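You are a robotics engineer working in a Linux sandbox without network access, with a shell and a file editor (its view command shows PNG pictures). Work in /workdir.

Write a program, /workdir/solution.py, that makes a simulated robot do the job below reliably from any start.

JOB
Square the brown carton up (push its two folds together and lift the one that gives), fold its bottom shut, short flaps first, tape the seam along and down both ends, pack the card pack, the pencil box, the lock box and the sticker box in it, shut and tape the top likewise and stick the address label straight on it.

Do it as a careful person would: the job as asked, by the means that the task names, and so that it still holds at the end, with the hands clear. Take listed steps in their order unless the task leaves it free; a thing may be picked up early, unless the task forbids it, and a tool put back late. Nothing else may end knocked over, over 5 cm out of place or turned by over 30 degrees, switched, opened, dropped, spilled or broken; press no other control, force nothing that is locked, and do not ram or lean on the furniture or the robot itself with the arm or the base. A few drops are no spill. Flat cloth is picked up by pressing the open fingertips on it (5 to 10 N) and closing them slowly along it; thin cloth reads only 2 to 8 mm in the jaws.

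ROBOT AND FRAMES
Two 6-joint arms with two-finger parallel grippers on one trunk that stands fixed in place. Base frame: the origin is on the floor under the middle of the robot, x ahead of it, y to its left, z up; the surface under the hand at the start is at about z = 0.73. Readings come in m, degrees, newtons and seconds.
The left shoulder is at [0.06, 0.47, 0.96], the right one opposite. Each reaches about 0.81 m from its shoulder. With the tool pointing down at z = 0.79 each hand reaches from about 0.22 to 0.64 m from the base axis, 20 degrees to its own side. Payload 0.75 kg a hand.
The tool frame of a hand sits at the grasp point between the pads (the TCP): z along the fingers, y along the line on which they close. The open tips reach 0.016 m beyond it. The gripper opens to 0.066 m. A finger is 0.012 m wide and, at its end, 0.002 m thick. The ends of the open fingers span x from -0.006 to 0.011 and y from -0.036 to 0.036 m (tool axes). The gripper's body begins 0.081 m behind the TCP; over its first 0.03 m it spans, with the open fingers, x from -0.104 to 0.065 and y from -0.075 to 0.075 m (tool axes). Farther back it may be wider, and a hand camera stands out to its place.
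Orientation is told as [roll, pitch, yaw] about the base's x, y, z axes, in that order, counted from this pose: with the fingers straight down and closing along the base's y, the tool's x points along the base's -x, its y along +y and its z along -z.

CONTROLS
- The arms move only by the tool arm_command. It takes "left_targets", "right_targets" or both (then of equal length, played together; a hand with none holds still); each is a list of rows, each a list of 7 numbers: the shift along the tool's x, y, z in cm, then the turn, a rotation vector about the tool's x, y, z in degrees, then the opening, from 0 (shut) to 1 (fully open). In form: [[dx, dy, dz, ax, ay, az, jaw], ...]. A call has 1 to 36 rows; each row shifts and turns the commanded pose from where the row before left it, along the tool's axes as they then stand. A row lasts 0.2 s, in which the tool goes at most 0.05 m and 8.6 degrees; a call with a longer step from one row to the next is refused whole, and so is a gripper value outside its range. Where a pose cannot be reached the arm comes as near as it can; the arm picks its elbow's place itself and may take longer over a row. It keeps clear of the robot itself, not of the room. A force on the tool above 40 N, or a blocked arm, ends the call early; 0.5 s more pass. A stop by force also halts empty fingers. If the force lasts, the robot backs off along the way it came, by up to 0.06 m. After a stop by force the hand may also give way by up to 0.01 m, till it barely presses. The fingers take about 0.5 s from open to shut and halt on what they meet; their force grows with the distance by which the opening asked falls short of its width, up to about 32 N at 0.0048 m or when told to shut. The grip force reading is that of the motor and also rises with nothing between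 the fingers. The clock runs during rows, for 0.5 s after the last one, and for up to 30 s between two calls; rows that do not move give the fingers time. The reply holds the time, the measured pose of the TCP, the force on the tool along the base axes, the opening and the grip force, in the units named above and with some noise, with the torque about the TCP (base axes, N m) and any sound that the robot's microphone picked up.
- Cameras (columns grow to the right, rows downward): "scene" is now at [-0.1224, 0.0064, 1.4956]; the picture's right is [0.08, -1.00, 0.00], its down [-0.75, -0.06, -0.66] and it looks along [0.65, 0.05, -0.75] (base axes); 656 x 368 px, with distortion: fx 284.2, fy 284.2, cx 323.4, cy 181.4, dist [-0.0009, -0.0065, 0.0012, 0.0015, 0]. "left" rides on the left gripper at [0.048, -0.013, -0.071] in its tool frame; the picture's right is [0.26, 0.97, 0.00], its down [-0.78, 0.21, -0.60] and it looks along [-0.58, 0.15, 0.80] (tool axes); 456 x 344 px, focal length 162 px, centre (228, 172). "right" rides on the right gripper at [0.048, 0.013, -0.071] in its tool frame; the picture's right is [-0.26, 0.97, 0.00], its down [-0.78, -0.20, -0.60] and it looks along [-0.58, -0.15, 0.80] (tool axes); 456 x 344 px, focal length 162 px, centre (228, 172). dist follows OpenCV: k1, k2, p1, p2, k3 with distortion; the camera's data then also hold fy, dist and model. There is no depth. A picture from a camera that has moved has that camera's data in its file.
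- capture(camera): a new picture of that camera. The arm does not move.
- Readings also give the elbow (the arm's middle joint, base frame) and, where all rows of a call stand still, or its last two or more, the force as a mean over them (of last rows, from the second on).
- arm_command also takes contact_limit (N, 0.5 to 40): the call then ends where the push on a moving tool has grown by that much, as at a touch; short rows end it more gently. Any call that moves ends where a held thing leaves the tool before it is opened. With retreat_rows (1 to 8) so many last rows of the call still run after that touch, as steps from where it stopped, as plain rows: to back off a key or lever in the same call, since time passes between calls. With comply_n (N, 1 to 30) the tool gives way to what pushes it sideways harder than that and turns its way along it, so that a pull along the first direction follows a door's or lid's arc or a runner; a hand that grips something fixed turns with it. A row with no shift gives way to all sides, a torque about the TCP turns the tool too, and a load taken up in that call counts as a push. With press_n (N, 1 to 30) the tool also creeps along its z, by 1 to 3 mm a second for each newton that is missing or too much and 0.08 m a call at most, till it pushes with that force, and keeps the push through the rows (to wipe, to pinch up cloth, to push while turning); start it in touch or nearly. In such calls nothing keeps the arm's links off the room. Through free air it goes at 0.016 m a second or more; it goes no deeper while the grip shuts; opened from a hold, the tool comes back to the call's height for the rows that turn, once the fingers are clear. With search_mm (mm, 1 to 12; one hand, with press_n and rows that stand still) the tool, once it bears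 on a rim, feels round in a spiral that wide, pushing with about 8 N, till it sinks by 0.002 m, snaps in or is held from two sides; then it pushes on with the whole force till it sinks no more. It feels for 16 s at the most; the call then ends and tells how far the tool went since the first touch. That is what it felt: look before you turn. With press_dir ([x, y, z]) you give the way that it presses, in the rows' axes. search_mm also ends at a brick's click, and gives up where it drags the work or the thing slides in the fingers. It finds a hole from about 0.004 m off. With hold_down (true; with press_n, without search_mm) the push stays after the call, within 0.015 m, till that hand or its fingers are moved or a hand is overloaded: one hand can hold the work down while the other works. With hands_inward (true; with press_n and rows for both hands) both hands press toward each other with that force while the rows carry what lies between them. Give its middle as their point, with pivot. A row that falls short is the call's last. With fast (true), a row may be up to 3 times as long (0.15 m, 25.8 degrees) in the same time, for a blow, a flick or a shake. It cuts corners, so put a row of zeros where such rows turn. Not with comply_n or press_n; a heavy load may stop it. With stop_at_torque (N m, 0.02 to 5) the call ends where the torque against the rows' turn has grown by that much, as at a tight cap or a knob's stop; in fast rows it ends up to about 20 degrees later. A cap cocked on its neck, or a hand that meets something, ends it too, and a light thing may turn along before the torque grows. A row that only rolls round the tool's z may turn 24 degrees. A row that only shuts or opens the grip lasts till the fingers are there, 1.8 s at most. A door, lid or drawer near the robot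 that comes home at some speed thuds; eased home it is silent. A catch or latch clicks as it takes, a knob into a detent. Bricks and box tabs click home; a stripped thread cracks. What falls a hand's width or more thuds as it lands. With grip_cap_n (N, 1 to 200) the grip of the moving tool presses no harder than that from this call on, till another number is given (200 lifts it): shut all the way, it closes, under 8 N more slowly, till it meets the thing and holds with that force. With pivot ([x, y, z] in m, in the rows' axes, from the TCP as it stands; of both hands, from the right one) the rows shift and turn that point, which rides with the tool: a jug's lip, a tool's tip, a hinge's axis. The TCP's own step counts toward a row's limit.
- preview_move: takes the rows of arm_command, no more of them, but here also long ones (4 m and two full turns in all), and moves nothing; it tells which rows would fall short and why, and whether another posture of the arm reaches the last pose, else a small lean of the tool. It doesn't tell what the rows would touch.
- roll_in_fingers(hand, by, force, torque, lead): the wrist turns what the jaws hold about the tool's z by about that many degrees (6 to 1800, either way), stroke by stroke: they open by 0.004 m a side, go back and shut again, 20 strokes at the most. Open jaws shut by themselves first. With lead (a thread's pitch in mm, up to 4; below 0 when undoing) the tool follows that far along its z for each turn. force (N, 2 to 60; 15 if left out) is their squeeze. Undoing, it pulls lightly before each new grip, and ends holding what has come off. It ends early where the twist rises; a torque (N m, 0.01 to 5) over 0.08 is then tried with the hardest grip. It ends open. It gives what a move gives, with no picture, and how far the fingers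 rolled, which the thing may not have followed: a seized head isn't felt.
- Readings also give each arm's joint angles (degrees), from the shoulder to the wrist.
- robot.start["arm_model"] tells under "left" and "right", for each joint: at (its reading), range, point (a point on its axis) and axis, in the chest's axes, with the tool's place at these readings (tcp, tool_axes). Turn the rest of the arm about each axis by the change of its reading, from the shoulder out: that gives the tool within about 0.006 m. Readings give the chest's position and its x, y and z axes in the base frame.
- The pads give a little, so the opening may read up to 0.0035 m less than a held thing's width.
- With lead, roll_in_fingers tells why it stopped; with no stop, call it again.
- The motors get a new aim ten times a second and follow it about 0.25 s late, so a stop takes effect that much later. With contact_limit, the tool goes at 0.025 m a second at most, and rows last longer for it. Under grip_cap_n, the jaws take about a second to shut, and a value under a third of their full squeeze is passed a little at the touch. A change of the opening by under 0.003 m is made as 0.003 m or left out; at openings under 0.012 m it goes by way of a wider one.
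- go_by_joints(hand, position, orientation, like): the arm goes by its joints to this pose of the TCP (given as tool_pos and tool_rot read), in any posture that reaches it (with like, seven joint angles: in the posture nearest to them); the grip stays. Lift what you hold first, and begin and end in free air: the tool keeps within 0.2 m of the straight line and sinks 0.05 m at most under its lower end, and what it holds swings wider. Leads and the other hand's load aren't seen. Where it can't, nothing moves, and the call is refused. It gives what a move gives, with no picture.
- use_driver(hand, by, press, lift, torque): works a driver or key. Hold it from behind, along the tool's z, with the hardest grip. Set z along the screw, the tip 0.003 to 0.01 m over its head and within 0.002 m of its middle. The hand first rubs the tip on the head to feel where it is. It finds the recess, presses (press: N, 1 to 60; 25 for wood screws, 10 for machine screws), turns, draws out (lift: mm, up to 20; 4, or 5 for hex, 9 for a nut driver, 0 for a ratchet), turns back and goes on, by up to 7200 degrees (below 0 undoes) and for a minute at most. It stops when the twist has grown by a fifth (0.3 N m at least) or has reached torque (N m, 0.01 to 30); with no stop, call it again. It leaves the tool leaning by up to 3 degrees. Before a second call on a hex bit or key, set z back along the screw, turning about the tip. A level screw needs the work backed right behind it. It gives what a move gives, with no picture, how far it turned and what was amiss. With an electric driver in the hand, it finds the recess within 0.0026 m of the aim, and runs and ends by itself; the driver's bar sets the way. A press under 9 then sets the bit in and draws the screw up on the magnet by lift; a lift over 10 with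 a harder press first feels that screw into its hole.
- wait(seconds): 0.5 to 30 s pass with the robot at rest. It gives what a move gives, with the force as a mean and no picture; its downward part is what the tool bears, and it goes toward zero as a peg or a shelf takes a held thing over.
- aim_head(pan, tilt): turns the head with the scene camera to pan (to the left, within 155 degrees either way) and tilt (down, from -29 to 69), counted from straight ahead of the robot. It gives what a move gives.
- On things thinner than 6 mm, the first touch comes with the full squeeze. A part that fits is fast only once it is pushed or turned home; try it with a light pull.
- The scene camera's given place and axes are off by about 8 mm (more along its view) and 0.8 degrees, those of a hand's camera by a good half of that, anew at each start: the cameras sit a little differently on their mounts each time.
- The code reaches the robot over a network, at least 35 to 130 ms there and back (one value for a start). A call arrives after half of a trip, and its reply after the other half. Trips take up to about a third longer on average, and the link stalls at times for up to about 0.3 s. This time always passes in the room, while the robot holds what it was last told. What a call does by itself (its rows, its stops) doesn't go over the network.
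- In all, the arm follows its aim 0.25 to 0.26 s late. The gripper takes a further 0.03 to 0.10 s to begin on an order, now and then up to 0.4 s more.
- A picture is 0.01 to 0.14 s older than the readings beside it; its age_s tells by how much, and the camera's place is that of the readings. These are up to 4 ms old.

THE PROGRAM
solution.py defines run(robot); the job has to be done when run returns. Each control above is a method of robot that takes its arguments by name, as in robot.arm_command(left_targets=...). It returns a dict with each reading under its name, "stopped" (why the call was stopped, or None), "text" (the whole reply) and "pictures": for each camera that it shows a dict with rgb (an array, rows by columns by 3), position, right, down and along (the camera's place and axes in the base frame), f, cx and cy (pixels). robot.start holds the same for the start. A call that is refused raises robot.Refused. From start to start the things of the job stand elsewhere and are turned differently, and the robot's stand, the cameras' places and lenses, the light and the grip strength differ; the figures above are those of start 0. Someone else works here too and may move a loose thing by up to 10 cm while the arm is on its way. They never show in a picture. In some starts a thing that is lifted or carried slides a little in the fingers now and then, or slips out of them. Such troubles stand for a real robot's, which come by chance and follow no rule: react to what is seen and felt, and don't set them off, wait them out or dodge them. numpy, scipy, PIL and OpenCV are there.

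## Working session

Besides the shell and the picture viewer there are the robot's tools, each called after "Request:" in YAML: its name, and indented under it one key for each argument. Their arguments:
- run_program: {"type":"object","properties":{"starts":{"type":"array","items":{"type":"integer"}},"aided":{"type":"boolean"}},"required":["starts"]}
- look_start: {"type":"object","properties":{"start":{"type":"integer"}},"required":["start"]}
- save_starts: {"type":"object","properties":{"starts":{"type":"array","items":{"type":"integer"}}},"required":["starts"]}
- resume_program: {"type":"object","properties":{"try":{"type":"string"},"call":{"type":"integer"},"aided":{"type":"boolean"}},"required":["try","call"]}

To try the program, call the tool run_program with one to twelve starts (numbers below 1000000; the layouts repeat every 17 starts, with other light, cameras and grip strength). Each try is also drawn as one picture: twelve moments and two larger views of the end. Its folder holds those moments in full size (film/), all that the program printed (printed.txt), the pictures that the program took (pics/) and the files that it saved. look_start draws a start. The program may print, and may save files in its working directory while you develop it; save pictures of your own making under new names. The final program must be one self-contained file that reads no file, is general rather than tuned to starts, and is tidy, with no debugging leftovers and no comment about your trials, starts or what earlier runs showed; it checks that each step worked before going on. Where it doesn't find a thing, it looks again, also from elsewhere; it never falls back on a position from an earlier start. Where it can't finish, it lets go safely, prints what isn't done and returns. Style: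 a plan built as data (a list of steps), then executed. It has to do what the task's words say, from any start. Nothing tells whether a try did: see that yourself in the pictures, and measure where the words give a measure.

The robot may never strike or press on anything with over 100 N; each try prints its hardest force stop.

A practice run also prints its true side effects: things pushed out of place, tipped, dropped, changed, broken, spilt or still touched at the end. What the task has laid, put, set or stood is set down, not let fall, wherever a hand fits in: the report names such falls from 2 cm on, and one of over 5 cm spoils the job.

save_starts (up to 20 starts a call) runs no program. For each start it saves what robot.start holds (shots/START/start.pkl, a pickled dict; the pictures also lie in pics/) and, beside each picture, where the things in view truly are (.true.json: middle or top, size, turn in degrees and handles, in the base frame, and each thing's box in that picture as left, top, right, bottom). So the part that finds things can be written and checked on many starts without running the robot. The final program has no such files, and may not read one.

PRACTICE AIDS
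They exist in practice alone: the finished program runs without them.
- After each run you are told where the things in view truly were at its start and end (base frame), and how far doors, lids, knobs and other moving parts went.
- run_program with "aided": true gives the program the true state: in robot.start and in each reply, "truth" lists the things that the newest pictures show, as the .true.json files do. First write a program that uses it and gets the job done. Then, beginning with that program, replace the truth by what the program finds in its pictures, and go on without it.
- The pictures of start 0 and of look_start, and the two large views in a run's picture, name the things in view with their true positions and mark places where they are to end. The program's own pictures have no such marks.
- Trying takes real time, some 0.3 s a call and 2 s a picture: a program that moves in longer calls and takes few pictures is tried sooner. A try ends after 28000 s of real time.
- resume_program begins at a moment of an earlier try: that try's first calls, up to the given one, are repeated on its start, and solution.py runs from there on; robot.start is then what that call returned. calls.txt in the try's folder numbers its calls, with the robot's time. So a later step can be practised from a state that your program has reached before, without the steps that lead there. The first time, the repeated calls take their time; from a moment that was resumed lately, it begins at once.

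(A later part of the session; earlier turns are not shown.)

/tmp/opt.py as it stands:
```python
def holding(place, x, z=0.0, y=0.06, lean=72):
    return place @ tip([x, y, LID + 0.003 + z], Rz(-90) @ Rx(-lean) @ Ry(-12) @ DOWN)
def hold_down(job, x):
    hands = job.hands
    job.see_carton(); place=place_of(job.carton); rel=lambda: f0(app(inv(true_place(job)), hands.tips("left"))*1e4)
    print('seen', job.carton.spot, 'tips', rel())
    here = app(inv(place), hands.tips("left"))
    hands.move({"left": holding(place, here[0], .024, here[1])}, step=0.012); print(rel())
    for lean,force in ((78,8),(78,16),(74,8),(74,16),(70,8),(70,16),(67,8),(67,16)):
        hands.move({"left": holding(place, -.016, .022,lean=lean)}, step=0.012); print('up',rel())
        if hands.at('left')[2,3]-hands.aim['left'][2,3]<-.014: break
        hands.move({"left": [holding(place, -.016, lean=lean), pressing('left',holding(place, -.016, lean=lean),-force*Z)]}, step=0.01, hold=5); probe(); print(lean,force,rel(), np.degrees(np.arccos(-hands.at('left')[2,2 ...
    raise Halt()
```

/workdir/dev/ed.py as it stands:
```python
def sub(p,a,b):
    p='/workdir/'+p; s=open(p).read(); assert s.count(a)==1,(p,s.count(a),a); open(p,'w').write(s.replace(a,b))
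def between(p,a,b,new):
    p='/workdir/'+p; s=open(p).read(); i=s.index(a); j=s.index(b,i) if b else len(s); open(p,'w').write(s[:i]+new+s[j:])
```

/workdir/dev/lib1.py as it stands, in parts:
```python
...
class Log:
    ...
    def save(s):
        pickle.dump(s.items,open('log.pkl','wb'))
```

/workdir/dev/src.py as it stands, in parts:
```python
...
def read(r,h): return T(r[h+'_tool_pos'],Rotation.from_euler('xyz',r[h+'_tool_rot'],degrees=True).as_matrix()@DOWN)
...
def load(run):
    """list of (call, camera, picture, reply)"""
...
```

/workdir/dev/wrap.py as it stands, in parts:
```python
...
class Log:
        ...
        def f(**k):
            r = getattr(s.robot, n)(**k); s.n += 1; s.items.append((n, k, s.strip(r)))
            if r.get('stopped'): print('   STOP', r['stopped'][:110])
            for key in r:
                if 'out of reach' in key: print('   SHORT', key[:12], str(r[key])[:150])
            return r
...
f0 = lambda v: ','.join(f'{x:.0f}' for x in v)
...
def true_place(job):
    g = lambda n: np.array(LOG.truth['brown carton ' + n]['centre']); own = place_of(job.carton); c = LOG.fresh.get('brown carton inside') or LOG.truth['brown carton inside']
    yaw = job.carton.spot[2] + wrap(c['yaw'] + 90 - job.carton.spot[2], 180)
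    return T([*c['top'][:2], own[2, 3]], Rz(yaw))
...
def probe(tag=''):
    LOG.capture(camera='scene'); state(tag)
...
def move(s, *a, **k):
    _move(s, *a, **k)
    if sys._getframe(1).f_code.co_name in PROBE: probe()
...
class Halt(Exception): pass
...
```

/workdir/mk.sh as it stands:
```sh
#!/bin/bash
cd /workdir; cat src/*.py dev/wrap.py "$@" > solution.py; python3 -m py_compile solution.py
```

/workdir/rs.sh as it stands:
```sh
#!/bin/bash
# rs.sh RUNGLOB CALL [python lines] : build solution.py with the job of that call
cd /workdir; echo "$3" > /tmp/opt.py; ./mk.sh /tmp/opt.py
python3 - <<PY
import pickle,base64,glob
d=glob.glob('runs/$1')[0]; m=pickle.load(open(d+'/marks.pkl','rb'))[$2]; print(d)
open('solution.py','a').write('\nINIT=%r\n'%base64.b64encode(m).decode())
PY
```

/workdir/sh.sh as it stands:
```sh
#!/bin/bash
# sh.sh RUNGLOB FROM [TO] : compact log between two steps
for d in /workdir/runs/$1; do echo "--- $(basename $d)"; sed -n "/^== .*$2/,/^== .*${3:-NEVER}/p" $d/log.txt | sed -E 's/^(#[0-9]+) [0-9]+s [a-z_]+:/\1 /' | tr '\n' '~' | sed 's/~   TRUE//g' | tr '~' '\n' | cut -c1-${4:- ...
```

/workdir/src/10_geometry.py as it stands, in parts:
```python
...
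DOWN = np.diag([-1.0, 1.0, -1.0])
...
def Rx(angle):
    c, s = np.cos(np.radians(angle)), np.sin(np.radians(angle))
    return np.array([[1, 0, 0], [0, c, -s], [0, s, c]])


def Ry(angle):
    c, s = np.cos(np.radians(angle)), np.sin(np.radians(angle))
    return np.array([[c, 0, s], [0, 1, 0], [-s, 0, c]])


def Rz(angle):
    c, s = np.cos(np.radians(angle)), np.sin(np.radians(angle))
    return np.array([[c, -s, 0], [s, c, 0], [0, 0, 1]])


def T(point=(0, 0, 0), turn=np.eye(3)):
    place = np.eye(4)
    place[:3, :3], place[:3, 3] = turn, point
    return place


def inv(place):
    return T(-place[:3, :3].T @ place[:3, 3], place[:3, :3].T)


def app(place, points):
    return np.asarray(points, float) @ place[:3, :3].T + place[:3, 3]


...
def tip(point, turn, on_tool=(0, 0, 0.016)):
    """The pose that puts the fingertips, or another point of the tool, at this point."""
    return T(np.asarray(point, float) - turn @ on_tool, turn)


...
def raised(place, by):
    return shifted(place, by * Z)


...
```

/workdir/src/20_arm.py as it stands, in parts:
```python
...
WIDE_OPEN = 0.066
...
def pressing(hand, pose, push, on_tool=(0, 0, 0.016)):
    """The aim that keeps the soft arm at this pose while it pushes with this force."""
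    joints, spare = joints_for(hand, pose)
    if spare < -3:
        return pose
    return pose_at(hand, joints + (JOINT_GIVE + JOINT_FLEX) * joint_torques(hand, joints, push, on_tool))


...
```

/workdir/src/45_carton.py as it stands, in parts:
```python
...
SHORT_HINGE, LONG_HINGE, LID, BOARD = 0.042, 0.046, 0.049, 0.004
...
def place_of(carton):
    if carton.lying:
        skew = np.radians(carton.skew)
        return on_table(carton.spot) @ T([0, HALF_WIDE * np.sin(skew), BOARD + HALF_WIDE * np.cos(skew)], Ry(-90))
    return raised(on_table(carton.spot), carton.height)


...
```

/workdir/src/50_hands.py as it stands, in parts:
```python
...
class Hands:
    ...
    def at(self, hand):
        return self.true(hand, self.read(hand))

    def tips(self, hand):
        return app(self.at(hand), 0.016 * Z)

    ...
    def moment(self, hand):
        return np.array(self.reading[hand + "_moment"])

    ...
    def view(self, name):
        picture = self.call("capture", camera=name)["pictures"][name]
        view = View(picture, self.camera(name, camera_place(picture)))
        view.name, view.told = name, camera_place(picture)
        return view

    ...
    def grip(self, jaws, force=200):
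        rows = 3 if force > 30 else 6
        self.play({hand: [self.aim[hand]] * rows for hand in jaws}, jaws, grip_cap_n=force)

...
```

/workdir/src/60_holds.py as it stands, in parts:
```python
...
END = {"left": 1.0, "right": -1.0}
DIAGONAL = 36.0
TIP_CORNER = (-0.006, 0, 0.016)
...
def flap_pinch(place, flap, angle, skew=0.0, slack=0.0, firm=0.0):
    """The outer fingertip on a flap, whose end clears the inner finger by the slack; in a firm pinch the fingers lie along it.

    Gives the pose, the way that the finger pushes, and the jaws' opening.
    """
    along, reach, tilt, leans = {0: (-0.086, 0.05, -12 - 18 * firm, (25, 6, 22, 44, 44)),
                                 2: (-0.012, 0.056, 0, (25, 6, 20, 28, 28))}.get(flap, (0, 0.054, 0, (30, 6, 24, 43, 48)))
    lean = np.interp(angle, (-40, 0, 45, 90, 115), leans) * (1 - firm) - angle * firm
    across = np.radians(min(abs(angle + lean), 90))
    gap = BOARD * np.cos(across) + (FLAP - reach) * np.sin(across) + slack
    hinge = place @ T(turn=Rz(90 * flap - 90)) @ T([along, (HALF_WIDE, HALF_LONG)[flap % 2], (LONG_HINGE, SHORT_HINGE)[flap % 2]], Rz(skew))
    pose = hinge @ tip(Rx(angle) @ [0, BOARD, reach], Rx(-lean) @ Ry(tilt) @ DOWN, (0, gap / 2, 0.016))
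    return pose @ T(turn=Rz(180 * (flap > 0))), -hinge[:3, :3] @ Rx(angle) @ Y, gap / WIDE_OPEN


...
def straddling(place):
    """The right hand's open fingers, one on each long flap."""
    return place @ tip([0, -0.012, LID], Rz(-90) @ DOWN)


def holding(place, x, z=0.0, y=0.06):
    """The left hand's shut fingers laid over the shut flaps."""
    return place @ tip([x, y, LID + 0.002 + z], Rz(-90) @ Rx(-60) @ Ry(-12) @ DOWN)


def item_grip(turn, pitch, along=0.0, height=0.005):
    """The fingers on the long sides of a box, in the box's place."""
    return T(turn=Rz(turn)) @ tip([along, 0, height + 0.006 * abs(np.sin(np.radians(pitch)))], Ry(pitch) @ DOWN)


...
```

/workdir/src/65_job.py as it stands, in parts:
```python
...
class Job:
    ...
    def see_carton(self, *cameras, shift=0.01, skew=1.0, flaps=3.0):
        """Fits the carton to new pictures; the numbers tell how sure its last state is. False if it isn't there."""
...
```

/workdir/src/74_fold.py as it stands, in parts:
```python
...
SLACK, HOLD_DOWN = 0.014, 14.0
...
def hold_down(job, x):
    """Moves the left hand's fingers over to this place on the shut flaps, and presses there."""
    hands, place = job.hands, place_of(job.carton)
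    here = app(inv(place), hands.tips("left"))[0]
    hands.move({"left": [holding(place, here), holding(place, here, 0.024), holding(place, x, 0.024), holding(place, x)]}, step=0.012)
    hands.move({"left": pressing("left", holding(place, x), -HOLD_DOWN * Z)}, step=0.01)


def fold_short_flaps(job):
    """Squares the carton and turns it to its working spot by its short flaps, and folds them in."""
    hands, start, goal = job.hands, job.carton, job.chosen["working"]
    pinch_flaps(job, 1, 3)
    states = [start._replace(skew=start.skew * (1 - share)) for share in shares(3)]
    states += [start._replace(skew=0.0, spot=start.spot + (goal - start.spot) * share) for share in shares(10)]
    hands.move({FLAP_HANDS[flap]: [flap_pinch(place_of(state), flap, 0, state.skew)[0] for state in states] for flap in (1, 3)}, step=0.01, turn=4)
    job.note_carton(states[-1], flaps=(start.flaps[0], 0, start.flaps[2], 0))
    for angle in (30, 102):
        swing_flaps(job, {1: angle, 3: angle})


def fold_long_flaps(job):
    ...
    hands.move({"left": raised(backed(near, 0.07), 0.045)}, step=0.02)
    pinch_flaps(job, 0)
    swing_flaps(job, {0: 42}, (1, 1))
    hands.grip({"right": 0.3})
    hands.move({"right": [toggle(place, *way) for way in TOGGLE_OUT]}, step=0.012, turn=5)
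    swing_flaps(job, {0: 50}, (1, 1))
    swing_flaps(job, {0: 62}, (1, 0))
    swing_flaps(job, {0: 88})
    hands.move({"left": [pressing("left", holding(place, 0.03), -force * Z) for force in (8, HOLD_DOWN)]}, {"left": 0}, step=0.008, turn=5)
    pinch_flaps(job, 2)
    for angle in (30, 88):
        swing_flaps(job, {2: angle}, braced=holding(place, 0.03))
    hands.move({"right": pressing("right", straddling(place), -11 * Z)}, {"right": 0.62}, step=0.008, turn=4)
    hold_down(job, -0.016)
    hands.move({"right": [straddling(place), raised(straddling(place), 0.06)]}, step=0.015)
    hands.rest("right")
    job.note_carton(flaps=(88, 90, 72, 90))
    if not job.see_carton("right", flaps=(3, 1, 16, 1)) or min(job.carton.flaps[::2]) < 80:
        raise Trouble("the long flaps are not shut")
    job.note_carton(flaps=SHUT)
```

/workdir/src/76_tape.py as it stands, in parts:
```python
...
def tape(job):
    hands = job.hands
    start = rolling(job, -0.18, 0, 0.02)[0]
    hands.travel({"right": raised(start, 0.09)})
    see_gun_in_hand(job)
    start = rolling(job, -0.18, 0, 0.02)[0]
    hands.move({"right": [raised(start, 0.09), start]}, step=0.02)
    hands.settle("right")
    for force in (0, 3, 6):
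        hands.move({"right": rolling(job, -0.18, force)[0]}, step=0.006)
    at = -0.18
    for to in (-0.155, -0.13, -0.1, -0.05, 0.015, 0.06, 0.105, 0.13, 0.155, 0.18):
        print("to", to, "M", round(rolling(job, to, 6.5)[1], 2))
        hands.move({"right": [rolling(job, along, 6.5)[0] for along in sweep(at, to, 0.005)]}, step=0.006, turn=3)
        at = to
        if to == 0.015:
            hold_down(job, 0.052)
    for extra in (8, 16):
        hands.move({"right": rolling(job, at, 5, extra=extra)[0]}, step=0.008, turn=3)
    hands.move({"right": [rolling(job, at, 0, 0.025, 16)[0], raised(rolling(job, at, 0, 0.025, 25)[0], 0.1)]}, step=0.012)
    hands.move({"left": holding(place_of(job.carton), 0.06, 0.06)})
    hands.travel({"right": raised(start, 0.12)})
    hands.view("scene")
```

```bash
cd /workdir && python3 - <<'E'
exec(open('/workdir/dev/ed.py').read())
sub('src/60_holds.py','''    """The left hand's shut fingers laid over the shut flaps."""
    return place @ tip([x, y, LID + 0.002 + z], Rz(-90) @ Rx(-60) @ Ry(-12) @ DOWN)''','''    """The back of the left hand's lower finger laid flat over the shut flaps."""
    return place @ tip([x, y, LID + 0.004 + z], Rz(-90) @ Rx(-71) @ Ry(-12) @ DOWN, (0, AJAR * WIDE_OPEN / 2, 0.016))''')
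sub('src/60_holds.py','DIAGONAL = 36.0','DIAGONAL, AJAR = 36.0, 0.15')
sub('src/74_fold.py','''(8, HOLD_DOWN)]}, {"left": 0}''','''(8, HOLD_DOWN)]}, {"left": AJAR}''')
sub('src/74_fold.py','''    hands.move({"left": [holding(place, here), holding(place, here, 0.024), holding(place, x, 0.024), holding(place, x)]}, step=0.012)''','''    hands.move({"left": [holding(place, *here, 0.02), holding(place, x, HOLD_AT, 0.02), holding(place, x)]}, step=0.012)''')
sub('src/74_fold.py','''hands.tips("left"))[0]''','''hands.tips("left"))[:2]''')
sub('src/60_holds.py','def holding(place, x, z=0.0, y=0.06):','def holding(place, x, y=HOLD_AT, z=0.0):')
sub('src/60_holds.py','DIAGONAL, AJAR = 36.0, 0.15','DIAGONAL, AJAR, HOLD_AT = 36.0, 0.15, 0.06')
sub('src/74_fold.py','''    hold_down(job, -0.016)
''','''    job.see_carton(flaps=1)
    hold_down(job, -0.018)
''')
sub('src/76_tape.py','holding(place_of(job.carton), 0.06, 0.06)','holding(place_of(job.carton), 0.06, z=0.06)')
E
grep -n "holding(" src/*.py; ./rs.sh 083_start14 125 "PROBE={'hold_down','tape'}; once('fold','take','tape')"
```

```text
src/60_holds.py:57:def holding(place, x, y=HOLD_AT, z=0.0):
src/62_sketches.py:47:        poses += [("right", toggle(place, 0.045, 0, -0.02), 1), ("left", holding(place, -0.018), 0), ("left", holding(place, 0.045), 0)]
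src/70_boxes.py:54:def still_holding(job, hand, name):
src/70_boxes.py:63:    still_holding(job, hand, name)
src/74_fold.py:44:    hands.move({"left": [holding(place, *here, 0.02), holding(place, x, HOLD_AT, 0.02), holding(place, x)]}, step=0.012)
src/74_fold.py:45:    hands.move({"left": pressing("left", holding(place, x), -HOLD_DOWN * Z)}, step=0.01)
src/74_fold.py:77:    hands.move({"left": [pressing("left", holding(place, 0.03), -force * Z) for force in (8, HOLD_DOWN)]}, {"left": AJAR}, step=0.008, turn=5)
src/74_fold.py:80:        swing_flaps(job, {2: angle}, braced=holding(place, 0.03))
src/76_tape.py:85:    hands.move({"left": holding(place_of(job.carton), 0.06, z=0.06)})
runs/083_start14
```

Request:
resume_program:
  try: "083_start14"
  call: 125
  aided: true

```text
start 14: the program ran to its end; ended at 274 s after 30 calls; force stops 0; side effects: parcel back bottom is still touched; picture: runs/090_start14/film.png
truly, at the start (base frame, m): card pack middle [0.382, 0.125, 0.742], turned -87.0 degrees; brown carton inside top [0.447, -0.075, 0.808], turned -90.0 degrees; pencil box middle [0.55, 0.074, 0.739], turned -6.0 degrees; lock box middle [0.482, 0.229, 0.746], turned 33.0 degrees; sticker box middle [0.477, 0.318, 0.744], turned -27.0 degrees; address label middle [0.63, 0.16, 0.806], turned -90.0 degrees; brown carton front bottom flap middle [0.403, -0.075, 0.732], turned to 0.0 degrees (shut 90.0, open 0.0); brown carton left bottom flap middle [0.407, -0.045, 0.738], turned to 0.0 degrees (shut 90.0, open 0.0); brown carton back bottom flap middle [0.403, -0.225, 0.741], turned to 0.0 degrees (shut 90.0, open 0.0); brown carton left wall middle [0.487, -0.045, 0.738], turned to 2.0 degrees (shut 90.0, open 0.0); brown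 carton back wall middle [0.487, -0.225, 0.741], turned to 178.0 degrees (shut 90.0, open 0.0); brown carton left top flap middle [0.567, -0.045, 0.738], turned to 0.0 degrees (shut 90.0, open 0.0); brown carton front top flap middle [0.571, -0.075, 0.732], turned to 0.0 degrees (shut 90.0, open 0.0); brown carton back top flap middle [0.571, -0.225, 0.741], turned to 0.0 degrees (shut 90.0, open 0.0)
truly, at the end (base frame, m): brown carton middle [0.385, -0.226, 0.858], turned -20.0 degrees; card pack middle [0.388, 0.396, 0.742], turned -179.0 degrees; brown carton inside top [0.408, -0.153, 0.897], turned -20.0 degrees; pencil box middle [0.546, 0.396, 0.739], turned -179.0 degrees; lock box middle [0.482, 0.229, 0.746], turned 33.0 degrees; sticker box middle [0.477, 0.318, 0.744], turned -27.0 degrees; address label middle [0.63, 0.16, 0.806], turned -90.0 degrees; brown carton left bottom flap middle [0.346, -0.133, 0.895], turned to 89.1 degrees (shut 90.0, open 0.0); brown carton left wall middle [0.313, -0.119, 0.851], turned to 87.5 degrees (shut 90.0, open 0.0); brown carton back bottom flap middle [0.427, -0.119, 0.907], turned to 84.9 degrees (shut 90.0, open 0.0); brown carton back wall middle [0.442, -0.084, 0.857], turned to 92.5 degrees (shut 90.0, open 0.0); brown carton front bottom flap middle [0.391, -0.197, 0.928], turned to 49.4 degrees (shut 90.0, open 0.0); brown carton left top flap middle [0.318, -0.121, 0.771], turned to -0.6 degrees (shut 90.0, open 0.0); brown carton right bottom flap middle [0.476, -0.176, 0.904], turned to 89.6 degrees (shut 90.0, open 0.0); brown carton back top flap middle [0.448, -0.083, 0.774], turned to -4.2 degrees (shut 90.0, open 0.0); brown carton right wall middle [0.514, -0.191, 0.864], turned to 87.5 degrees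 (shut 90.0, open 0.0)
truly, parts that move: brown carton front bottom flap turns from 90 (shut) to 0 (open) degrees: 0 at the start, -0.3 to 90.3 on the way, 49.4 at the end; brown carton left bottom flap turns from 90 (shut) to 0 (open) degrees: 0 at the start, 0 to 111.2 on the way, 89.1 at the end; brown carton back bottom flap turns from 90 (shut) to 0 (open) degrees: 0 at the start, -1.8 to 90.2 on the way, 84.9 at the end; brown carton left wall turns from 90 (shut) to 0 (open) degrees: 2 at the start, 2 to 88.1 on the way, 87.5 at the end; brown carton back wall turns from 90 (shut) to 0 (open) degrees: 178 at the start, 91.9 to 178 on the way, 92.5 at the end; brown carton left top flap turns from 90 (shut) to 0 (open) degrees: 0 at the start, -0.6 to 0 on the way, -0.6 at the end; brown carton front top flap turns from 90 (shut) to 0 (open) degrees: 0 at the start, -2.1 to 4.4 on the way, 4.3 at the end; brown carton back top flap turns from 90 (shut) to 0 (open) degrees: 0 at the start, -4.2 to 9 on the way, -4.2 at the end
```

```bash
cd /workdir && ./sh.sh '090*' 'long flaps' NEVER 260 | tail -n +19
```

```text
#142 grip r 366,-174,968 e -0,-4,-2 F -0,-3,6 g 5.1 | 
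#143 swing_flaps r 387,-143,962 e 1,-7,-3 F -1,-4,3 g 32.1 | l 366,-26,912 e 11,-2,37 F -5,11,27 g 5.5 | 
#144 swing_flaps r 402,-119,922 e 3,1,11 F -4,-4,16 g 33.0 | l 368,-24,911 e 4,-6,37 F -5,10,27 g 4.8 | 
#145 move r 409,-108,920 e 4,3,24 F -6,-7,18 g 40.7 | 
#147 move l 371,-66,913 e 19,17,-2 F -10,26,10 g 9.5 |   BBF=86 BTF=9 FBF=87 LBF=90 LW=87 RBF=90 at 430,-139,851 yaw 72
#149 move l 371,-66,911 e 27,6,42 F -6,19,28 g 5.9 |   BBF=86 BTF=9 FBF=87 LBF=90 LW=87 RBF=90 at 430,-139,851 yaw 72
#151 move r 409,-105,972 e -1,2,-5 F 1,1,-3 g 40.9 | 
#152 travel r 349,-361,995 e 2,-0,1 F 4,2,1 g 40.9 | 
Trouble the long flaps are not shut  BBF=85 BTF=-4 FBF=49 LBF=89 LW=88 RBF=90 at 414,-155,857 yaw 70
real 124
```

```bash
cd /workdir && cat > dev/pics.py <<'E'
import sys,glob
from PIL import Image
# pics.py RUNGLOB cam last_n [x0,y0,x1,y1] [cols] [skip]
d=glob.glob('/workdir/runs/'+sys.argv[1])[0]; cam=sys.argv[2]
fs=sorted(glob.glob(f'{d}/pics/*_{cam}.png')) if cam!='film' else sorted(glob.glob(f'{d}/film/*.png'))
sel=sys.argv[3]
fs=fs[-int(sel):] if sel.isdigit() else eval('fs['+sel+']')
box=eval(sys.argv[4]) if len(sys.argv)>4 and sys.argv[4]!='-' else None
cols=int(sys.argv[5]) if len(sys.argv)>5 else min(3,len(fs))
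ims=[Image.open(f).crop(box) if box else Image.open(f) for f in fs]
w=min(1400//cols,ims[0].width*4); h=w*ims[0].height//ims[0].width
W=Image.new('RGB',(w*cols,h*((len(ims)+cols-1)//cols)))
for i,m in enumerate(ims): W.paste(m.resize((w,h),Image.LANCZOS),((i%cols)*w,(i//cols)*h))
W.save('/workdir/v/a.png'); print([f.split('/')[-1] for f in fs],W.size)
E
python3 dev/pics.py '090*' scene 0:3 '(230,70,430,250)'
```

```text
['151_scene.png', '175_scene.png', '177_scene.png'] (1398, 419)
```

View /workdir/v/a.png

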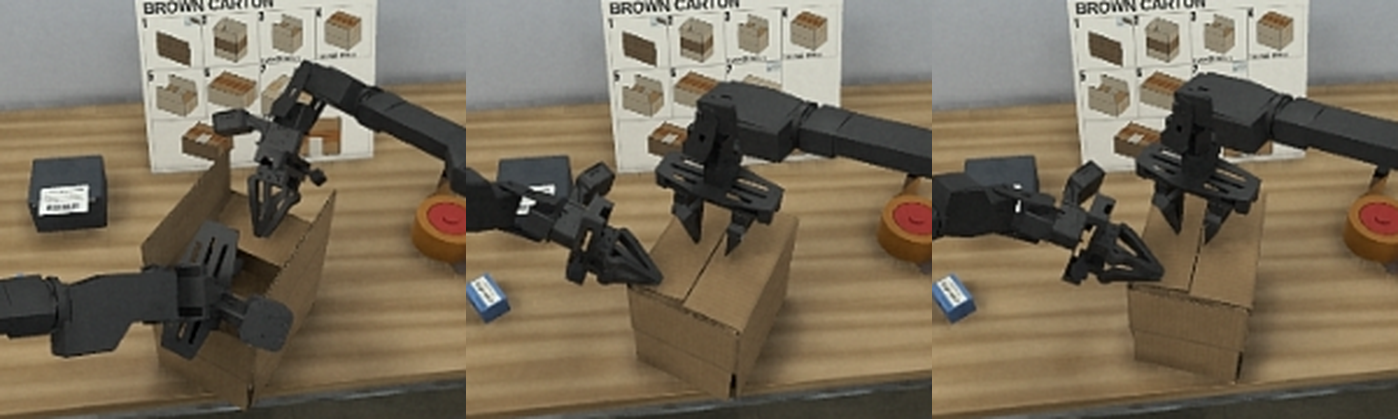

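```bash
cd /workdir && python3 -c "
from PIL import Image
for f in ['runs/087_start14/film.png','runs/087_start14/film/11_'+__import__('glob').glob('runs/087_start14/film/11_*')[0].split('11_')[-1]]: print(Image.open(f).size)
m=Image.open('runs/087_start14/film.png'); w,h=m.size
m.crop((0,h*0.55,w,h)).save('v/a.png')"
```

```text
(1280, 1000)
(640, 400)
```

View /workdir/v/a.png

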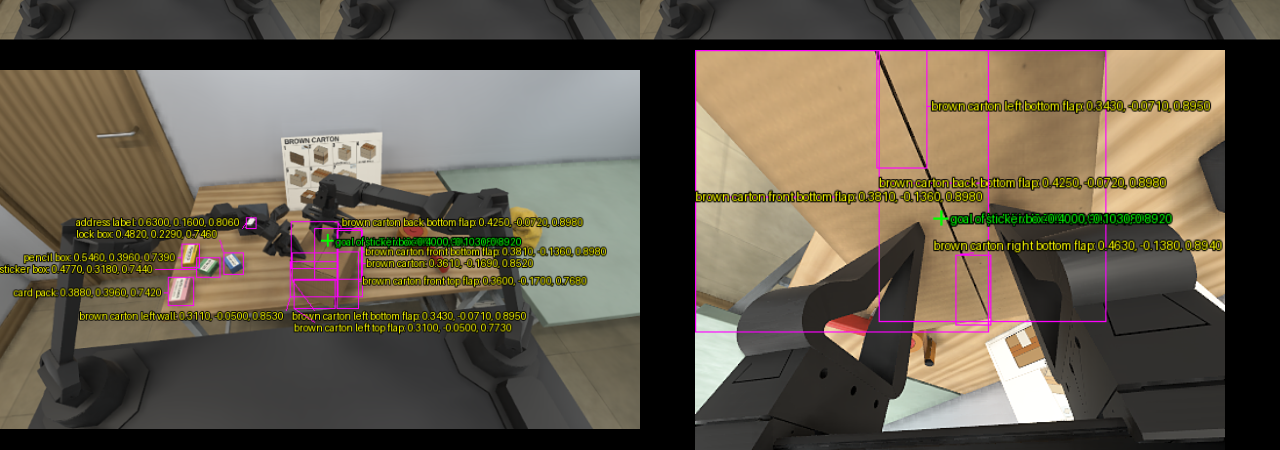

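```bash
cd /workdir && for r in 089 090; do ./sh.sh "$r*" 'long flaps' NEVER 160 | sed -n 13,21p; done; python3 - <<'E'
import pickle
L=pickle.load(open('/workdir/runs/090_start14/log.pkl','rb'))
for n,k,r in L:
    if n=='arm_command' and 240<r['t']<268: print(r['t'], r['text'][:60].replace('\n',' '), r.get('left_grip_force'), r.get('left_finger_gap'), r.get('left_moment'), r.get('heard'))
E
```

```text
#136 swing_flaps l 342,-24,945 e 3,-0,4 F -1,10,2 g 2.9 | 
#137 swing_flaps l 343,-28,944 e 8,-0,14 F 5,-3,9 g 38.9 | 
#138 swing_flaps l 345,-29,925 e 8,-3,17 F 2,-0,14 g 38.1 | 
#139 move l 360,-30,909 e -4,-14,41 F -6,3,25 g 0.0 | 
#140 travel r 364,-173,1023 e 0,0,-2 F 5,5,1 g 45.8 | 
#141 move r 367,-171,971 e 2,-1,0 F 0,0,3 g 45.8 | 
#142 grip r 366,-173,968 e 0,-3,-3 F -0,-2,7 g 5.7 | 
#143 swing_flaps r 386,-142,963 e 0,-6,-2 F -1,-5,4 g 33.0 | l 363,-26,909 e 8,-4,40 F -8,13,28 g 0.0 | 
#144 swing_flaps r 402,-119,922 e 3,2,12 F -4,-3,16 g 35.2 | l 366,-24,908 e 1,-7,40 F -9,12,30 g 0.0 | 
#136 swing_flaps l 342,-24,945 e 4,-0,4 F -0,9,3 g 2.9 | 
#137 swing_flaps l 342,-28,944 e 8,-0,14 F 5,-3,9 g 38.9 | 
#138 swing_flaps l 345,-29,925 e 8,-3,17 F 2,-0,13 g 38.1 | 
#139 move l 364,-29,912 e -0,-11,38 F -6,3,24 g 5.5 | 
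#140 travel r 364,-173,1022 e 0,0,-3 F 5,4,1 g 45.8 | 
#141 move r 368,-171,971 e 2,-1,0 F 1,-1,2 g 45.8 | 
#142 grip r 366,-174,968 e -0,-4,-2 F -0,-3,6 g 5.1 | 
#143 swing_flaps r 387,-143,962 e 1,-7,-3 F -1,-4,3 g 32.1 | l 366,-26,912 e 11,-2,37 F -5,11,27 g 5.5 | 
#144 swing_flaps r 402,-119,922 e 3,1,11 F -4,-4,16 g 33.0 | l 368,-24,911 e 4,-6,37 F -5,10,27 g 4.8 | 
242.1 t: 242.1 left_tool_pos: [0.3398, -0.0255, 0.9446] left_tool_ 0.0 0.0389 [0.16, 0.04, -0.01] None
244.3 t: 244.3 left_tool_pos: [0.3411, -0.0279, 0.9269] left_tool_ 0.1 0.0381 [0.22, 0.07, -0.05] None
246.6 t: 246.6 left_tool_pos: [0.3602, -0.0282, 0.9159] left_tool_ 0.0 0.0055 [0.56, -0.03, 0.64] None
249.9 t: 249.9 left_tool_pos: [0.3604, -0.0278, 0.9159] left_tool_ 0.0 0.0055 [0.58, -0.01, 0.23] None
251.4 t: 251.4 left_tool_pos: [0.3604, -0.0278, 0.9159] left_tool_ 0.2 0.0055 [0.56, -0.01, 0.24] None
256.0 t: 256.0 left_tool_pos: [0.3627, -0.0242, 0.9156] left_tool_ 0.1 0.0053 [0.7, 0.0, 0.08] None
258.4 t: 258.4 left_tool_pos: [0.3619, -0.0255, 0.9158] left_tool_ 0.1 0.0055 [0.74, 0.09, 0.0] None
262.2 t: 262.2 left_tool_pos: [0.3642, -0.0233, 0.9151] left_tool_ 0.0 0.0048 [0.79, 0.05, 0.29] None
264.3 t: 264.3 left_tool_pos: [0.3645, -0.0224, 0.9148] left_tool_ 0.1 0.0046 [1.52, -0.14, 0.02] None
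267.9 t: 267.9 left_tool_pos: [0.3671, -0.0655, 0.9164] left_tool_ 0.1 0.0095 [1.52, -0.21, 0.46] None
```

```bash
cd /workdir && cat > dev/b1.py <<'E'
def hold_down(job, x):
    hands = job.hands
    place=place_of(job.carton); rel=lambda t: (probe(), print(t, f0(app(inv(true_place(job)), hands.tips("left"))*1e4), hands.moment('left')), hands.view('left'))
    rel('start')
    here = app(inv(place), hands.tips("left"))
    hands.move({"left": holding(place, *here[:2], 0)}, step=0.012,hold=2); rel('slack')
    hands.move({"left": holding(place, *here[:2], .024)}, step=0.012,hold=2); rel('up')
    hands.grip({'left':.6}); rel('open')
    hands.move({"left": holding(place, *here[:2], .04)}, step=0.012,hold=2); rel('up')
    hands.move({"left": holding(place, here[0]+.03, here[1], .04)}, step=0.012,hold=2); rel('back')
    raise Halt()
E
./rs.sh 083_start14 125 "$(cat dev/b1.py)"
```

```text
runs/083_start14
```

Request:
resume_program:
  try: "083_start14"
  call: 125
  aided: true

```text
start 14: the program ran to its end; ended at 274 s after 38 calls; force stops 0; side effects: parcel back bottom is still touched; parcel front bottom is still touched; picture: runs/091_start14/film.png
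truly, at the start (base frame, m): card pack middle [0.382, 0.125, 0.742], turned -87.0 degrees; brown carton inside top [0.447, -0.075, 0.808], turned -90.0 degrees; pencil box middle [0.55, 0.074, 0.739], turned -6.0 degrees; lock box middle [0.482, 0.229, 0.746], turned 33.0 degrees; sticker box middle [0.477, 0.318, 0.744], turned -27.0 degrees; address label middle [0.63, 0.16, 0.806], turned -90.0 degrees; brown carton front bottom flap middle [0.403, -0.075, 0.732], turned to 0.0 degrees (shut 90.0, open 0.0); brown carton left bottom flap middle [0.407, -0.045, 0.738], turned to 0.0 degrees (shut 90.0, open 0.0); brown carton back bottom flap middle [0.403, -0.225, 0.741], turned to 0.0 degrees (shut 90.0, open 0.0); brown carton left wall middle [0.487, -0.045, 0.738], turned to 2.0 degrees (shut 90.0, open 0.0); brown carton back wall middle [0.487, -0.225, 0.741], turned to 178.0 degrees (shut 90.0, open 0.0); brown carton left top flap middle [0.567, -0.045, 0.738], turned to 0.0 degrees (shut 90.0, open 0.0); brown carton front top flap middle [0.571, -0.075, 0.732], turned to 0.0 degrees (shut 90.0, open 0.0); brown carton back top flap middle [0.571, -0.225, 0.741], turned to 0.0 degrees (shut 90.0, open 0.0)
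truly, at the end (base frame, m): brown carton middle [0.358, -0.158, 0.852], turned -37.0 degrees; card pack middle [0.388, 0.396, 0.742], turned -179.0 degrees; brown carton inside top [0.404, -0.096, 0.891], turned -37.0 degrees; pencil box middle [0.546, 0.396, 0.739], turned -179.0 degrees; lock box middle [0.482, 0.229, 0.746], turned 33.0 degrees; sticker box middle [0.477, 0.318, 0.744], turned -27.0 degrees; address label middle [0.63, 0.16, 0.806], turned -90.0 degrees; brown carton back bottom flap middle [0.429, -0.066, 0.9], turned to 85.4 degrees (shut 90.0, open 0.0); brown carton front bottom flap middle [0.381, -0.127, 0.899], turned to 87.0 degrees (shut 90.0, open 0.0); brown carton left bottom flap middle [0.349, -0.056, 0.894], turned to 89.5 degrees (shut 90.0, open 0.0); brown carton right bottom flap middle [0.46, -0.137, 0.894], turned to 89.5 degrees (shut 90.0, open 0.0); brown carton left wall middle [0.319, -0.033, 0.852], turned to 89.3 degrees (shut 90.0, open 0.0); brown carton back wall middle [0.451, -0.036, 0.852], turned to 90.7 degrees (shut 90.0, open 0.0); brown carton left top flap middle [0.319, -0.032, 0.772], turned to -0.6 degrees (shut 90.0, open 0.0); brown carton back top flap middle [0.45, -0.037, 0.768], turned to 2.6 degrees (shut 90.0, open 0.0); brown carton front top flap middle [0.358, -0.158, 0.768], turned to 0.3 degrees (shut 90.0, open 0.0)
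truly, parts that move: brown carton front bottom flap turns from 90 (shut) to 0 (open) degrees: 0 at the start, -0.1 to 90.3 on the way, 87 at the end; brown carton left bottom flap turns from 90 (shut) to 0 (open) degrees: 0 at the start, 0 to 111.2 on the way, 89.5 at the end; brown carton back bottom flap turns from 90 (shut) to 0 (open) degrees: 0 at the start, -1.8 to 90.3 on the way, 85.4 at the end; brown carton left wall turns from 90 (shut) to 0 (open) degrees: 2 at the start, 2 to 89.3 on the way, 89.3 at the end; brown carton back wall turns from 90 (shut) to 0 (open) degrees: 178 at the start, 90.7 to 178 on the way, 90.7 at the end; brown carton left top flap turns from 90 (shut) to 0 (open) degrees: 0 at the start, -0.6 to 0 on the way, -0.6 at the end; brown carton front top flap turns from 90 (shut) to 0 (open) degrees: 0 at the start, -1.7 to 6.2 on the way, 0.3 at the end; brown carton back top flap turns from 90 (shut) to 0 (open) degrees: 0 at the start, -1.5 to 7.9 on the way, 2.6 at the end
```

```bash
cd /workdir && ./sh.sh '091*' 'long flaps' NEVER 200 | tail -n +21;  python3 dev/pics.py '091*' left 6 '(120,60,340,230)'
```

```text
#144 swing_flaps r 401,-119,922 e 2,2,11 F -4,-3,17 g 33.2 | l 368,-23,911 e 4,-5,37 F -5,12,28 g 4.8 | 
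#145 move r 409,-107,920 e 4,5,23 F -6,-8,18 g 40.9 |   BBF=85 BTF=6 FBF=86 LBF=90 LW=87 RBF=90 at 409,-110,851 yaw 59
start 398,748,533 [ 1.56 -0.2   0.07]
#149 move l 368,-21,913 e 2,3,-1 F 6,1,2 g 9.2 |   BBF=84 BTF=7 FBF=85 LBF=90 LW=87 RBF=90 at 410,-109,851 yaw 59
slack 391,745,563 [ 1.04 -0.24 -0.82]
#152 move l 368,-20,913 e 2,4,-25 F 6,-6,-14 g 11.7 |   BBF=86 BTF=7 FBF=87 LBF=90 LW=87 RBF=90 at 410,-107,851 yaw 59
up 386,743,558 [-0.04 -0.22 -0.02]
#155 grip l 366,-23,927 e -1,0,-12 F 1,-3,-6 g 40.3 |   BBF=85 BTF=8 FBF=87 LBF=90 LW=87 RBF=90 at 410,-106,851 yaw 59
open 338,754,697 [ 0.29 -0.21  0.49]
#158 move l 366,-23,927 e -1,1,-28 F 4,-5,-15 g 41.6 |   BBF=86 BTF=8 FBF=87 LBF=90 LW=88 RBF=90 at 410,-106,851 yaw 59
up 336,745,695 [-0.13 -0.29  0.04]
#161 move l 367,-8,928 e -16,-9,-27 F 8,-14,-13 g 41.1 |   BBF=85 BTF=3 FBF=87 LBF=90 LW=89 RBF=90 at 404,-96,851 yaw 53
back 336,794,700 [-0.14 -0.17  0.  ]
real 127
['178_left.png', '181_left.png', '184_left.png', '187_left.png', '190_left.png', '193_left.png'] (1398, 720)
```

View /workdir/v/a.png

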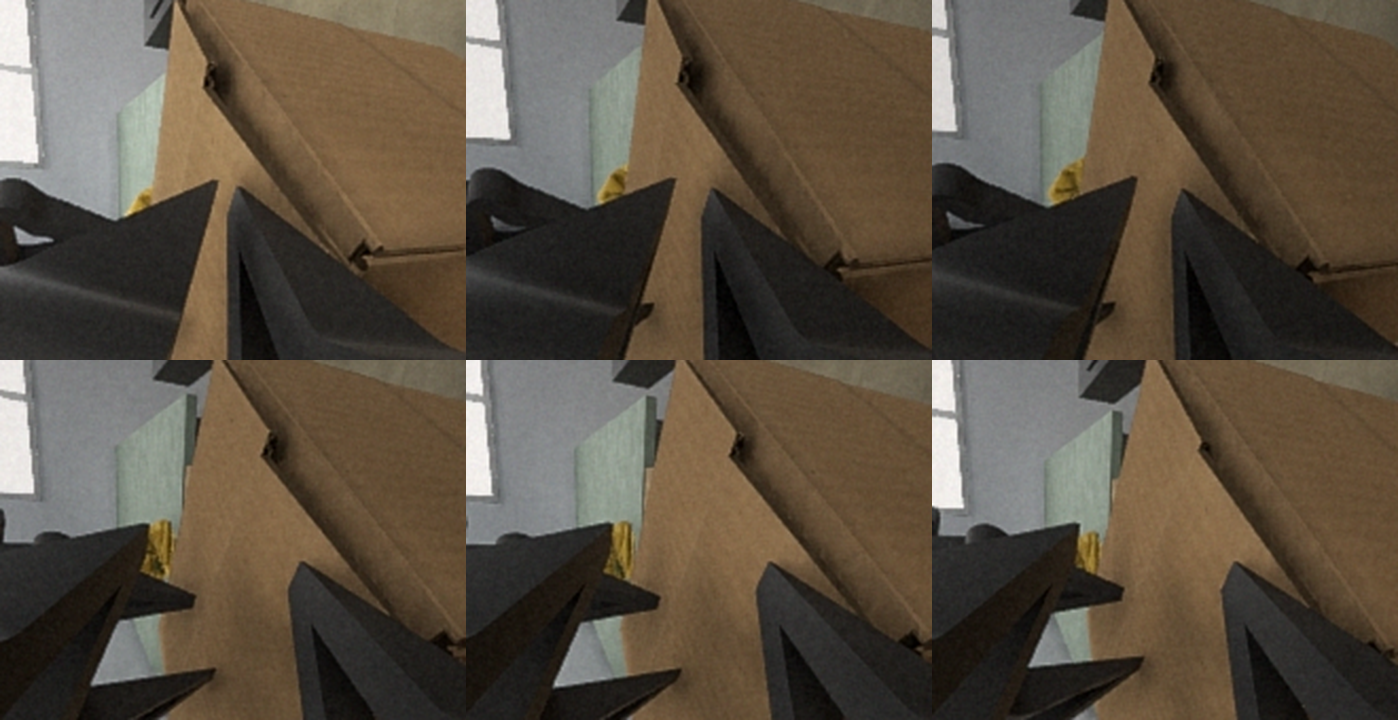

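```bash
cd /workdir && cat > dev/b1.py <<'E'
AJAR=0
def holding(place, x, y=0.06, z=0.0):
    return place @ tip([x, y, LID + 0.003 + z], Rz(-90) @ Rx(-72) @ Ry(-12) @ DOWN)
_hd=hold_down
def hold_down(job, x):
    hands = job.hands; _hd(job,x); probe(); place=place_of(job.carton)
    P=lambda lean,z=0: place @ tip([-.035,-.04,LID+z], Rz(90)@Rx(-lean)@DOWN, (0,.01,.016)) @ T(turn=Rz(180))
    hands.move({"right": [straddling(place), raised(straddling(place), 0.04), P(0,.04)]}, {'right':.3}, step=0.015); probe()
    for lean,force in ((10,12),(10,18),(28,12),(28,18),(38,12),(38,18),(44,8),(44,12),(44,18),(52,8),(52,12),(52,18),(60,8),(60,14)):
        hands.move({"right": [P(lean,.02), P(lean), pressing('right',P(lean),-force*Z)]}, step=0.008, hold=3)
        hands.move({"right": P(lean,.02)}, step=0.012, hold=1); print(lean,force)
        if hands.at('right')[2,3]-hands.aim['right'][2,3]<-.012: break
    raise Halt()
E
./rs.sh 083_start14 125 "$(cat dev/b1.py)"
```

```text
runs/083_start14
```

Request:
resume_program:
  try: "083_start14"
  call: 125
  aided: true

```text
start 14: the program ran to its end; ended at 322 s after 48 calls; force stops 0; side effects: parcel front bottom is still touched; parcel back bottom is still touched; picture: runs/092_start14/film.png
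truly, at the start (base frame, m): card pack middle [0.382, 0.125, 0.742], turned -87.0 degrees; brown carton inside top [0.447, -0.075, 0.808], turned -90.0 degrees; pencil box middle [0.55, 0.074, 0.739], turned -6.0 degrees; lock box middle [0.482, 0.229, 0.746], turned 33.0 degrees; sticker box middle [0.477, 0.318, 0.744], turned -27.0 degrees; address label middle [0.63, 0.16, 0.806], turned -90.0 degrees; brown carton front bottom flap middle [0.403, -0.075, 0.732], turned to 0.0 degrees (shut 90.0, open 0.0); brown carton left bottom flap middle [0.407, -0.045, 0.738], turned to 0.0 degrees (shut 90.0, open 0.0); brown carton back bottom flap middle [0.403, -0.225, 0.741], turned to 0.0 degrees (shut 90.0, open 0.0); brown carton left wall middle [0.487, -0.045, 0.738], turned to 2.0 degrees (shut 90.0, open 0.0); brown carton back wall middle [0.487, -0.225, 0.741], turned to 178.0 degrees (shut 90.0, open 0.0); brown carton left top flap middle [0.567, -0.045, 0.738], turned to 0.0 degrees (shut 90.0, open 0.0); brown carton front top flap middle [0.571, -0.075, 0.732], turned to 0.0 degrees (shut 90.0, open 0.0); brown carton back top flap middle [0.571, -0.225, 0.741], turned to 0.0 degrees (shut 90.0, open 0.0)
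truly, at the end (base frame, m): brown carton middle [0.346, -0.184, 0.852], turned -35.0 degrees; card pack middle [0.388, 0.396, 0.742], turned -179.0 degrees; brown carton inside top [0.39, -0.122, 0.892], turned -35.0 degrees; pencil box middle [0.546, 0.396, 0.739], turned -179.0 degrees; lock box middle [0.482, 0.229, 0.746], turned 33.0 degrees; sticker box middle [0.477, 0.318, 0.744], turned -27.0 degrees; address label middle [0.63, 0.16, 0.806], turned -90.0 degrees; brown carton left bottom flap middle [0.333, -0.081, 0.893], turned to 90.0 degrees (shut 90.0, open 0.0); brown carton right bottom flap middle [0.445, -0.161, 0.895], turned to 90.0 degrees (shut 90.0, open 0.0); brown carton front bottom flap middle [0.367, -0.153, 0.9], turned to 86.5 degrees (shut 90.0, open 0.0); brown carton back bottom flap middle [0.411, -0.089, 0.898], turned to 90.3 degrees (shut 90.0, open 0.0); brown carton left wall middle [0.303, -0.059, 0.851], turned to 90.7 degrees (shut 90.0, open 0.0); brown carton right wall middle [0.477, -0.183, 0.854], turned to 90.7 degrees (shut 90.0, open 0.0); brown carton back wall middle [0.433, -0.058, 0.853], turned to 89.3 degrees (shut 90.0, open 0.0); brown carton left top flap middle [0.303, -0.059, 0.771], turned to -0.6 degrees (shut 90.0, open 0.0); brown carton right top flap middle [0.478, -0.183, 0.774], turned to 0.9 degrees (shut 90.0, open 0.0)
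truly, parts that move: brown carton front bottom flap turns from 90 (shut) to 0 (open) degrees: 0 at the start, -0.1 to 90.3 on the way, 86.5 at the end; brown carton left bottom flap turns from 90 (shut) to 0 (open) degrees: 0 at the start, 0 to 111.2 on the way, 90 at the end; brown carton back bottom flap turns from 90 (shut) to 0 (open) degrees: 0 at the start, -1.8 to 90.3 on the way, 90.3 at the end; brown carton left wall turns from 90 (shut) to 0 (open) degrees: 2 at the start, 2 to 90.7 on the way, 90.7 at the end; brown carton back wall turns from 90 (shut) to 0 (open) degrees: 178 at the start, 89.3 to 178 on the way, 89.3 at the end; brown carton left top flap turns from 90 (shut) to 0 (open) degrees: 0 at the start, -0.6 to 0 on the way, -0.6 at the end; brown carton front top flap turns from 90 (shut) to 0 (open) degrees: 0 at the start, -1.8 to 6 on the way, -1.8 at the end; brown carton back top flap turns from 90 (shut) to 0 (open) degrees: 0 at the start, -1.2 to 7 on the way, 0.9 at the end
```

```bash
cd /workdir && ./sh.sh '092*' 'long flaps' NEVER 150 | tail -n +22
```

```text
#145 move r 408,-108,916 e 3,4,19 F -5,-6,15 g 41.1 | 
#147 move l 355,-77,913 e 7,3,4 F -2,6,5 g 0.0 | 
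#148 move l 355,-77,910 e 15,-8,47 F 1,0,25 g 0.0 |   BBF=90 BTF=7 FBF=90 LBF=90 LW=87 RBF=90 at 404,-107,851 yaw 60
#150 move r 423,-154,953 e -0,-0,-4 F 6,7,0 g 19.4 |   BBF=90 BTF=5 FBF=87 LBF=90 LW=88 RBF=90 at 399,-111,852 yaw 58
#152 move r 423,-156,918 e 7,6,21 F -2,-1,19 g 18.5 | 
#153 move r 422,-157,936 e 0,-0,-2 F 1,0,-2 g 19.4 | 
10 12
#154 move r 424,-158,917 e 11,8,31 F -2,-3,25 g 18.0 | 
#155 move r 424,-157,936 e 2,-0,-3 F 1,0,-2 g 19.4 | 
10 18
#156 move r 421,-161,919 e 10,7,23 F 1,2,18 g 17.6 | 
#157 move r 419,-161,939 e -0,-0,-1 F 0,1,-4 g 19.4 | 
28 12
#158 move r 421,-162,919 e 14,9,34 F 1,-1,26 g 16.7 | 
#159 move r 421,-162,940 e 2,-1,-0 F 1,1,-5 g 19.4 | 
28 18
#160 move r 418,-165,919 e 10,5,23 F 3,1,16 g 16.9 | 
#161 move r 419,-165,939 e 1,-1,-0 F -0,1,-4 g 19.4 | 
38 12
#162 move r 420,-167,918 e 16,7,34 F 2,0,24 g 15.6 | 
#163 move r 419,-165,939 e 2,-1,-1 F 1,1,-4 g 19.4 | 
38 18
#164 move r 418,-166,919 e 7,3,16 F 2,2,11 g 17.4 | 
#165 move r 417,-166,940 e 1,-1,0 F 1,3,-2 g 19.4 | 
44 8
#166 move r 418,-168,918 e 10,4,22 F 3,1,16 g 16.7 | 
#167 move r 417,-167,939 e 1,-1,-1 F 1,0,-4 g 19.4 | 
44 12
#168 move r 418,-168,918 e 15,6,34 F 3,0,23 g 15.4 | 
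#169 move r 417,-166,940 e 0,-0,1 F -0,2,-2 g 19.4 | 
44 18
#170 move r 414,-169,918 e 5,3,15 F 0,2,9 g 16.9 | 
#171 move r 417,-170,940 e 2,-2,1 F 0,1,-3 g 19.4 | 
52 8
#172 move r 416,-171,917 e 9,3,22 F 1,1,15 g 16.3 | 
#173 move r 412,-171,924 e -3,-3,-14 F 0,2,-11 g 20.5 | 
52 12
real 184
```

```bash
cd /workdir && python3 - <<'E'
exec(open('/workdir/dev/ed.py').read())
between('src/60_holds.py','def holding(','def item_grip','''def holding(place, x, y, z=0.0, lean=72):
    """The left hand's lower finger on the shut flaps: either steep, on its tip, or flat, on its back. In between, its tip digs in."""
    return place @ tip([x, y, LID + z + 0.004 * (lean > 60)], Rz(-90) @ Rx(-lean) @ Ry(-12) @ DOWN, (0, AJAR * WIDE_OPEN / 2, 0.016))


''')
sub('src/60_holds.py','DIAGONAL, AJAR, HOLD_AT = 36.0, 0.15, 0.06','DIAGONAL, AJAR = 36.0, 0.12')
sub('src/60_holds.py','(25, 6, 22, 44, 44)','(25, 6, 22, 40, 40)')
sub('src/62_sketches.py','holding(place, -0.018), 0), ("left", holding(place, 0.045), 0)','holding(place, -0.018, 0.04), 0), ("left", holding(place, 0.045, 0.06), 0)')
between('src/74_fold.py','def hold_down','def fold_short','''def hold_down(job, x, y):
    """Lays the left hand's finger on this place of the shut flaps, and presses there."""
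    hands, place = job.hands, place_of(job.carton)
    hands.move({"left": [raised(hands.at("left"), 0.024), holding(place, x, y, 0.02), holding(place, x, y)]}, {"left": AJAR}, step=0.012)
    hands.move({"left": pressing("left", holding(place, x, y), -HOLD_DOWN * Z)}, step=0.01)


''')
sub('src/74_fold.py','''    hands.move({"left": [pressing("left", holding(place, 0.03), -force * Z) for force in (8, HOLD_DOWN)]}, {"left": AJAR}, step=0.008, turn=5)
''','''    brace = holding(place, 0.025, 0.086, lean=40)
    hands.move({"left": pressing("left", brace, -HOLD_DOWN * Z)}, {"left": AJAR}, step=0.006)
''')
sub('src/74_fold.py','braced=holding(place, 0.03)','braced=brace')
sub('src/74_fold.py','hold_down(job, -0.018)','hold_down(job, -0.018, 0.04)')
sub('src/76_tape.py','holding(place_of(job.carton), 0.06, z=0.06)','holding(place_of(job.carton), 0.06, 0.06, 0.06)')
sub('src/76_tape.py','''-0.05, 0.015, 0.06, 0.105''','''-0.06, -0.015, 0.04, 0.105''')
sub('src/76_tape.py','''        if to == 0.015:
            hold_down(job, 0.052)''','''        if to == -0.015:
            hold_down(job, 0.052, 0.06)''')
E
./rs.sh 083_start14 125 "PROBE={'hold_down','tape'}; once('fold','take','tape')"
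```

```text
runs/083_start14
```

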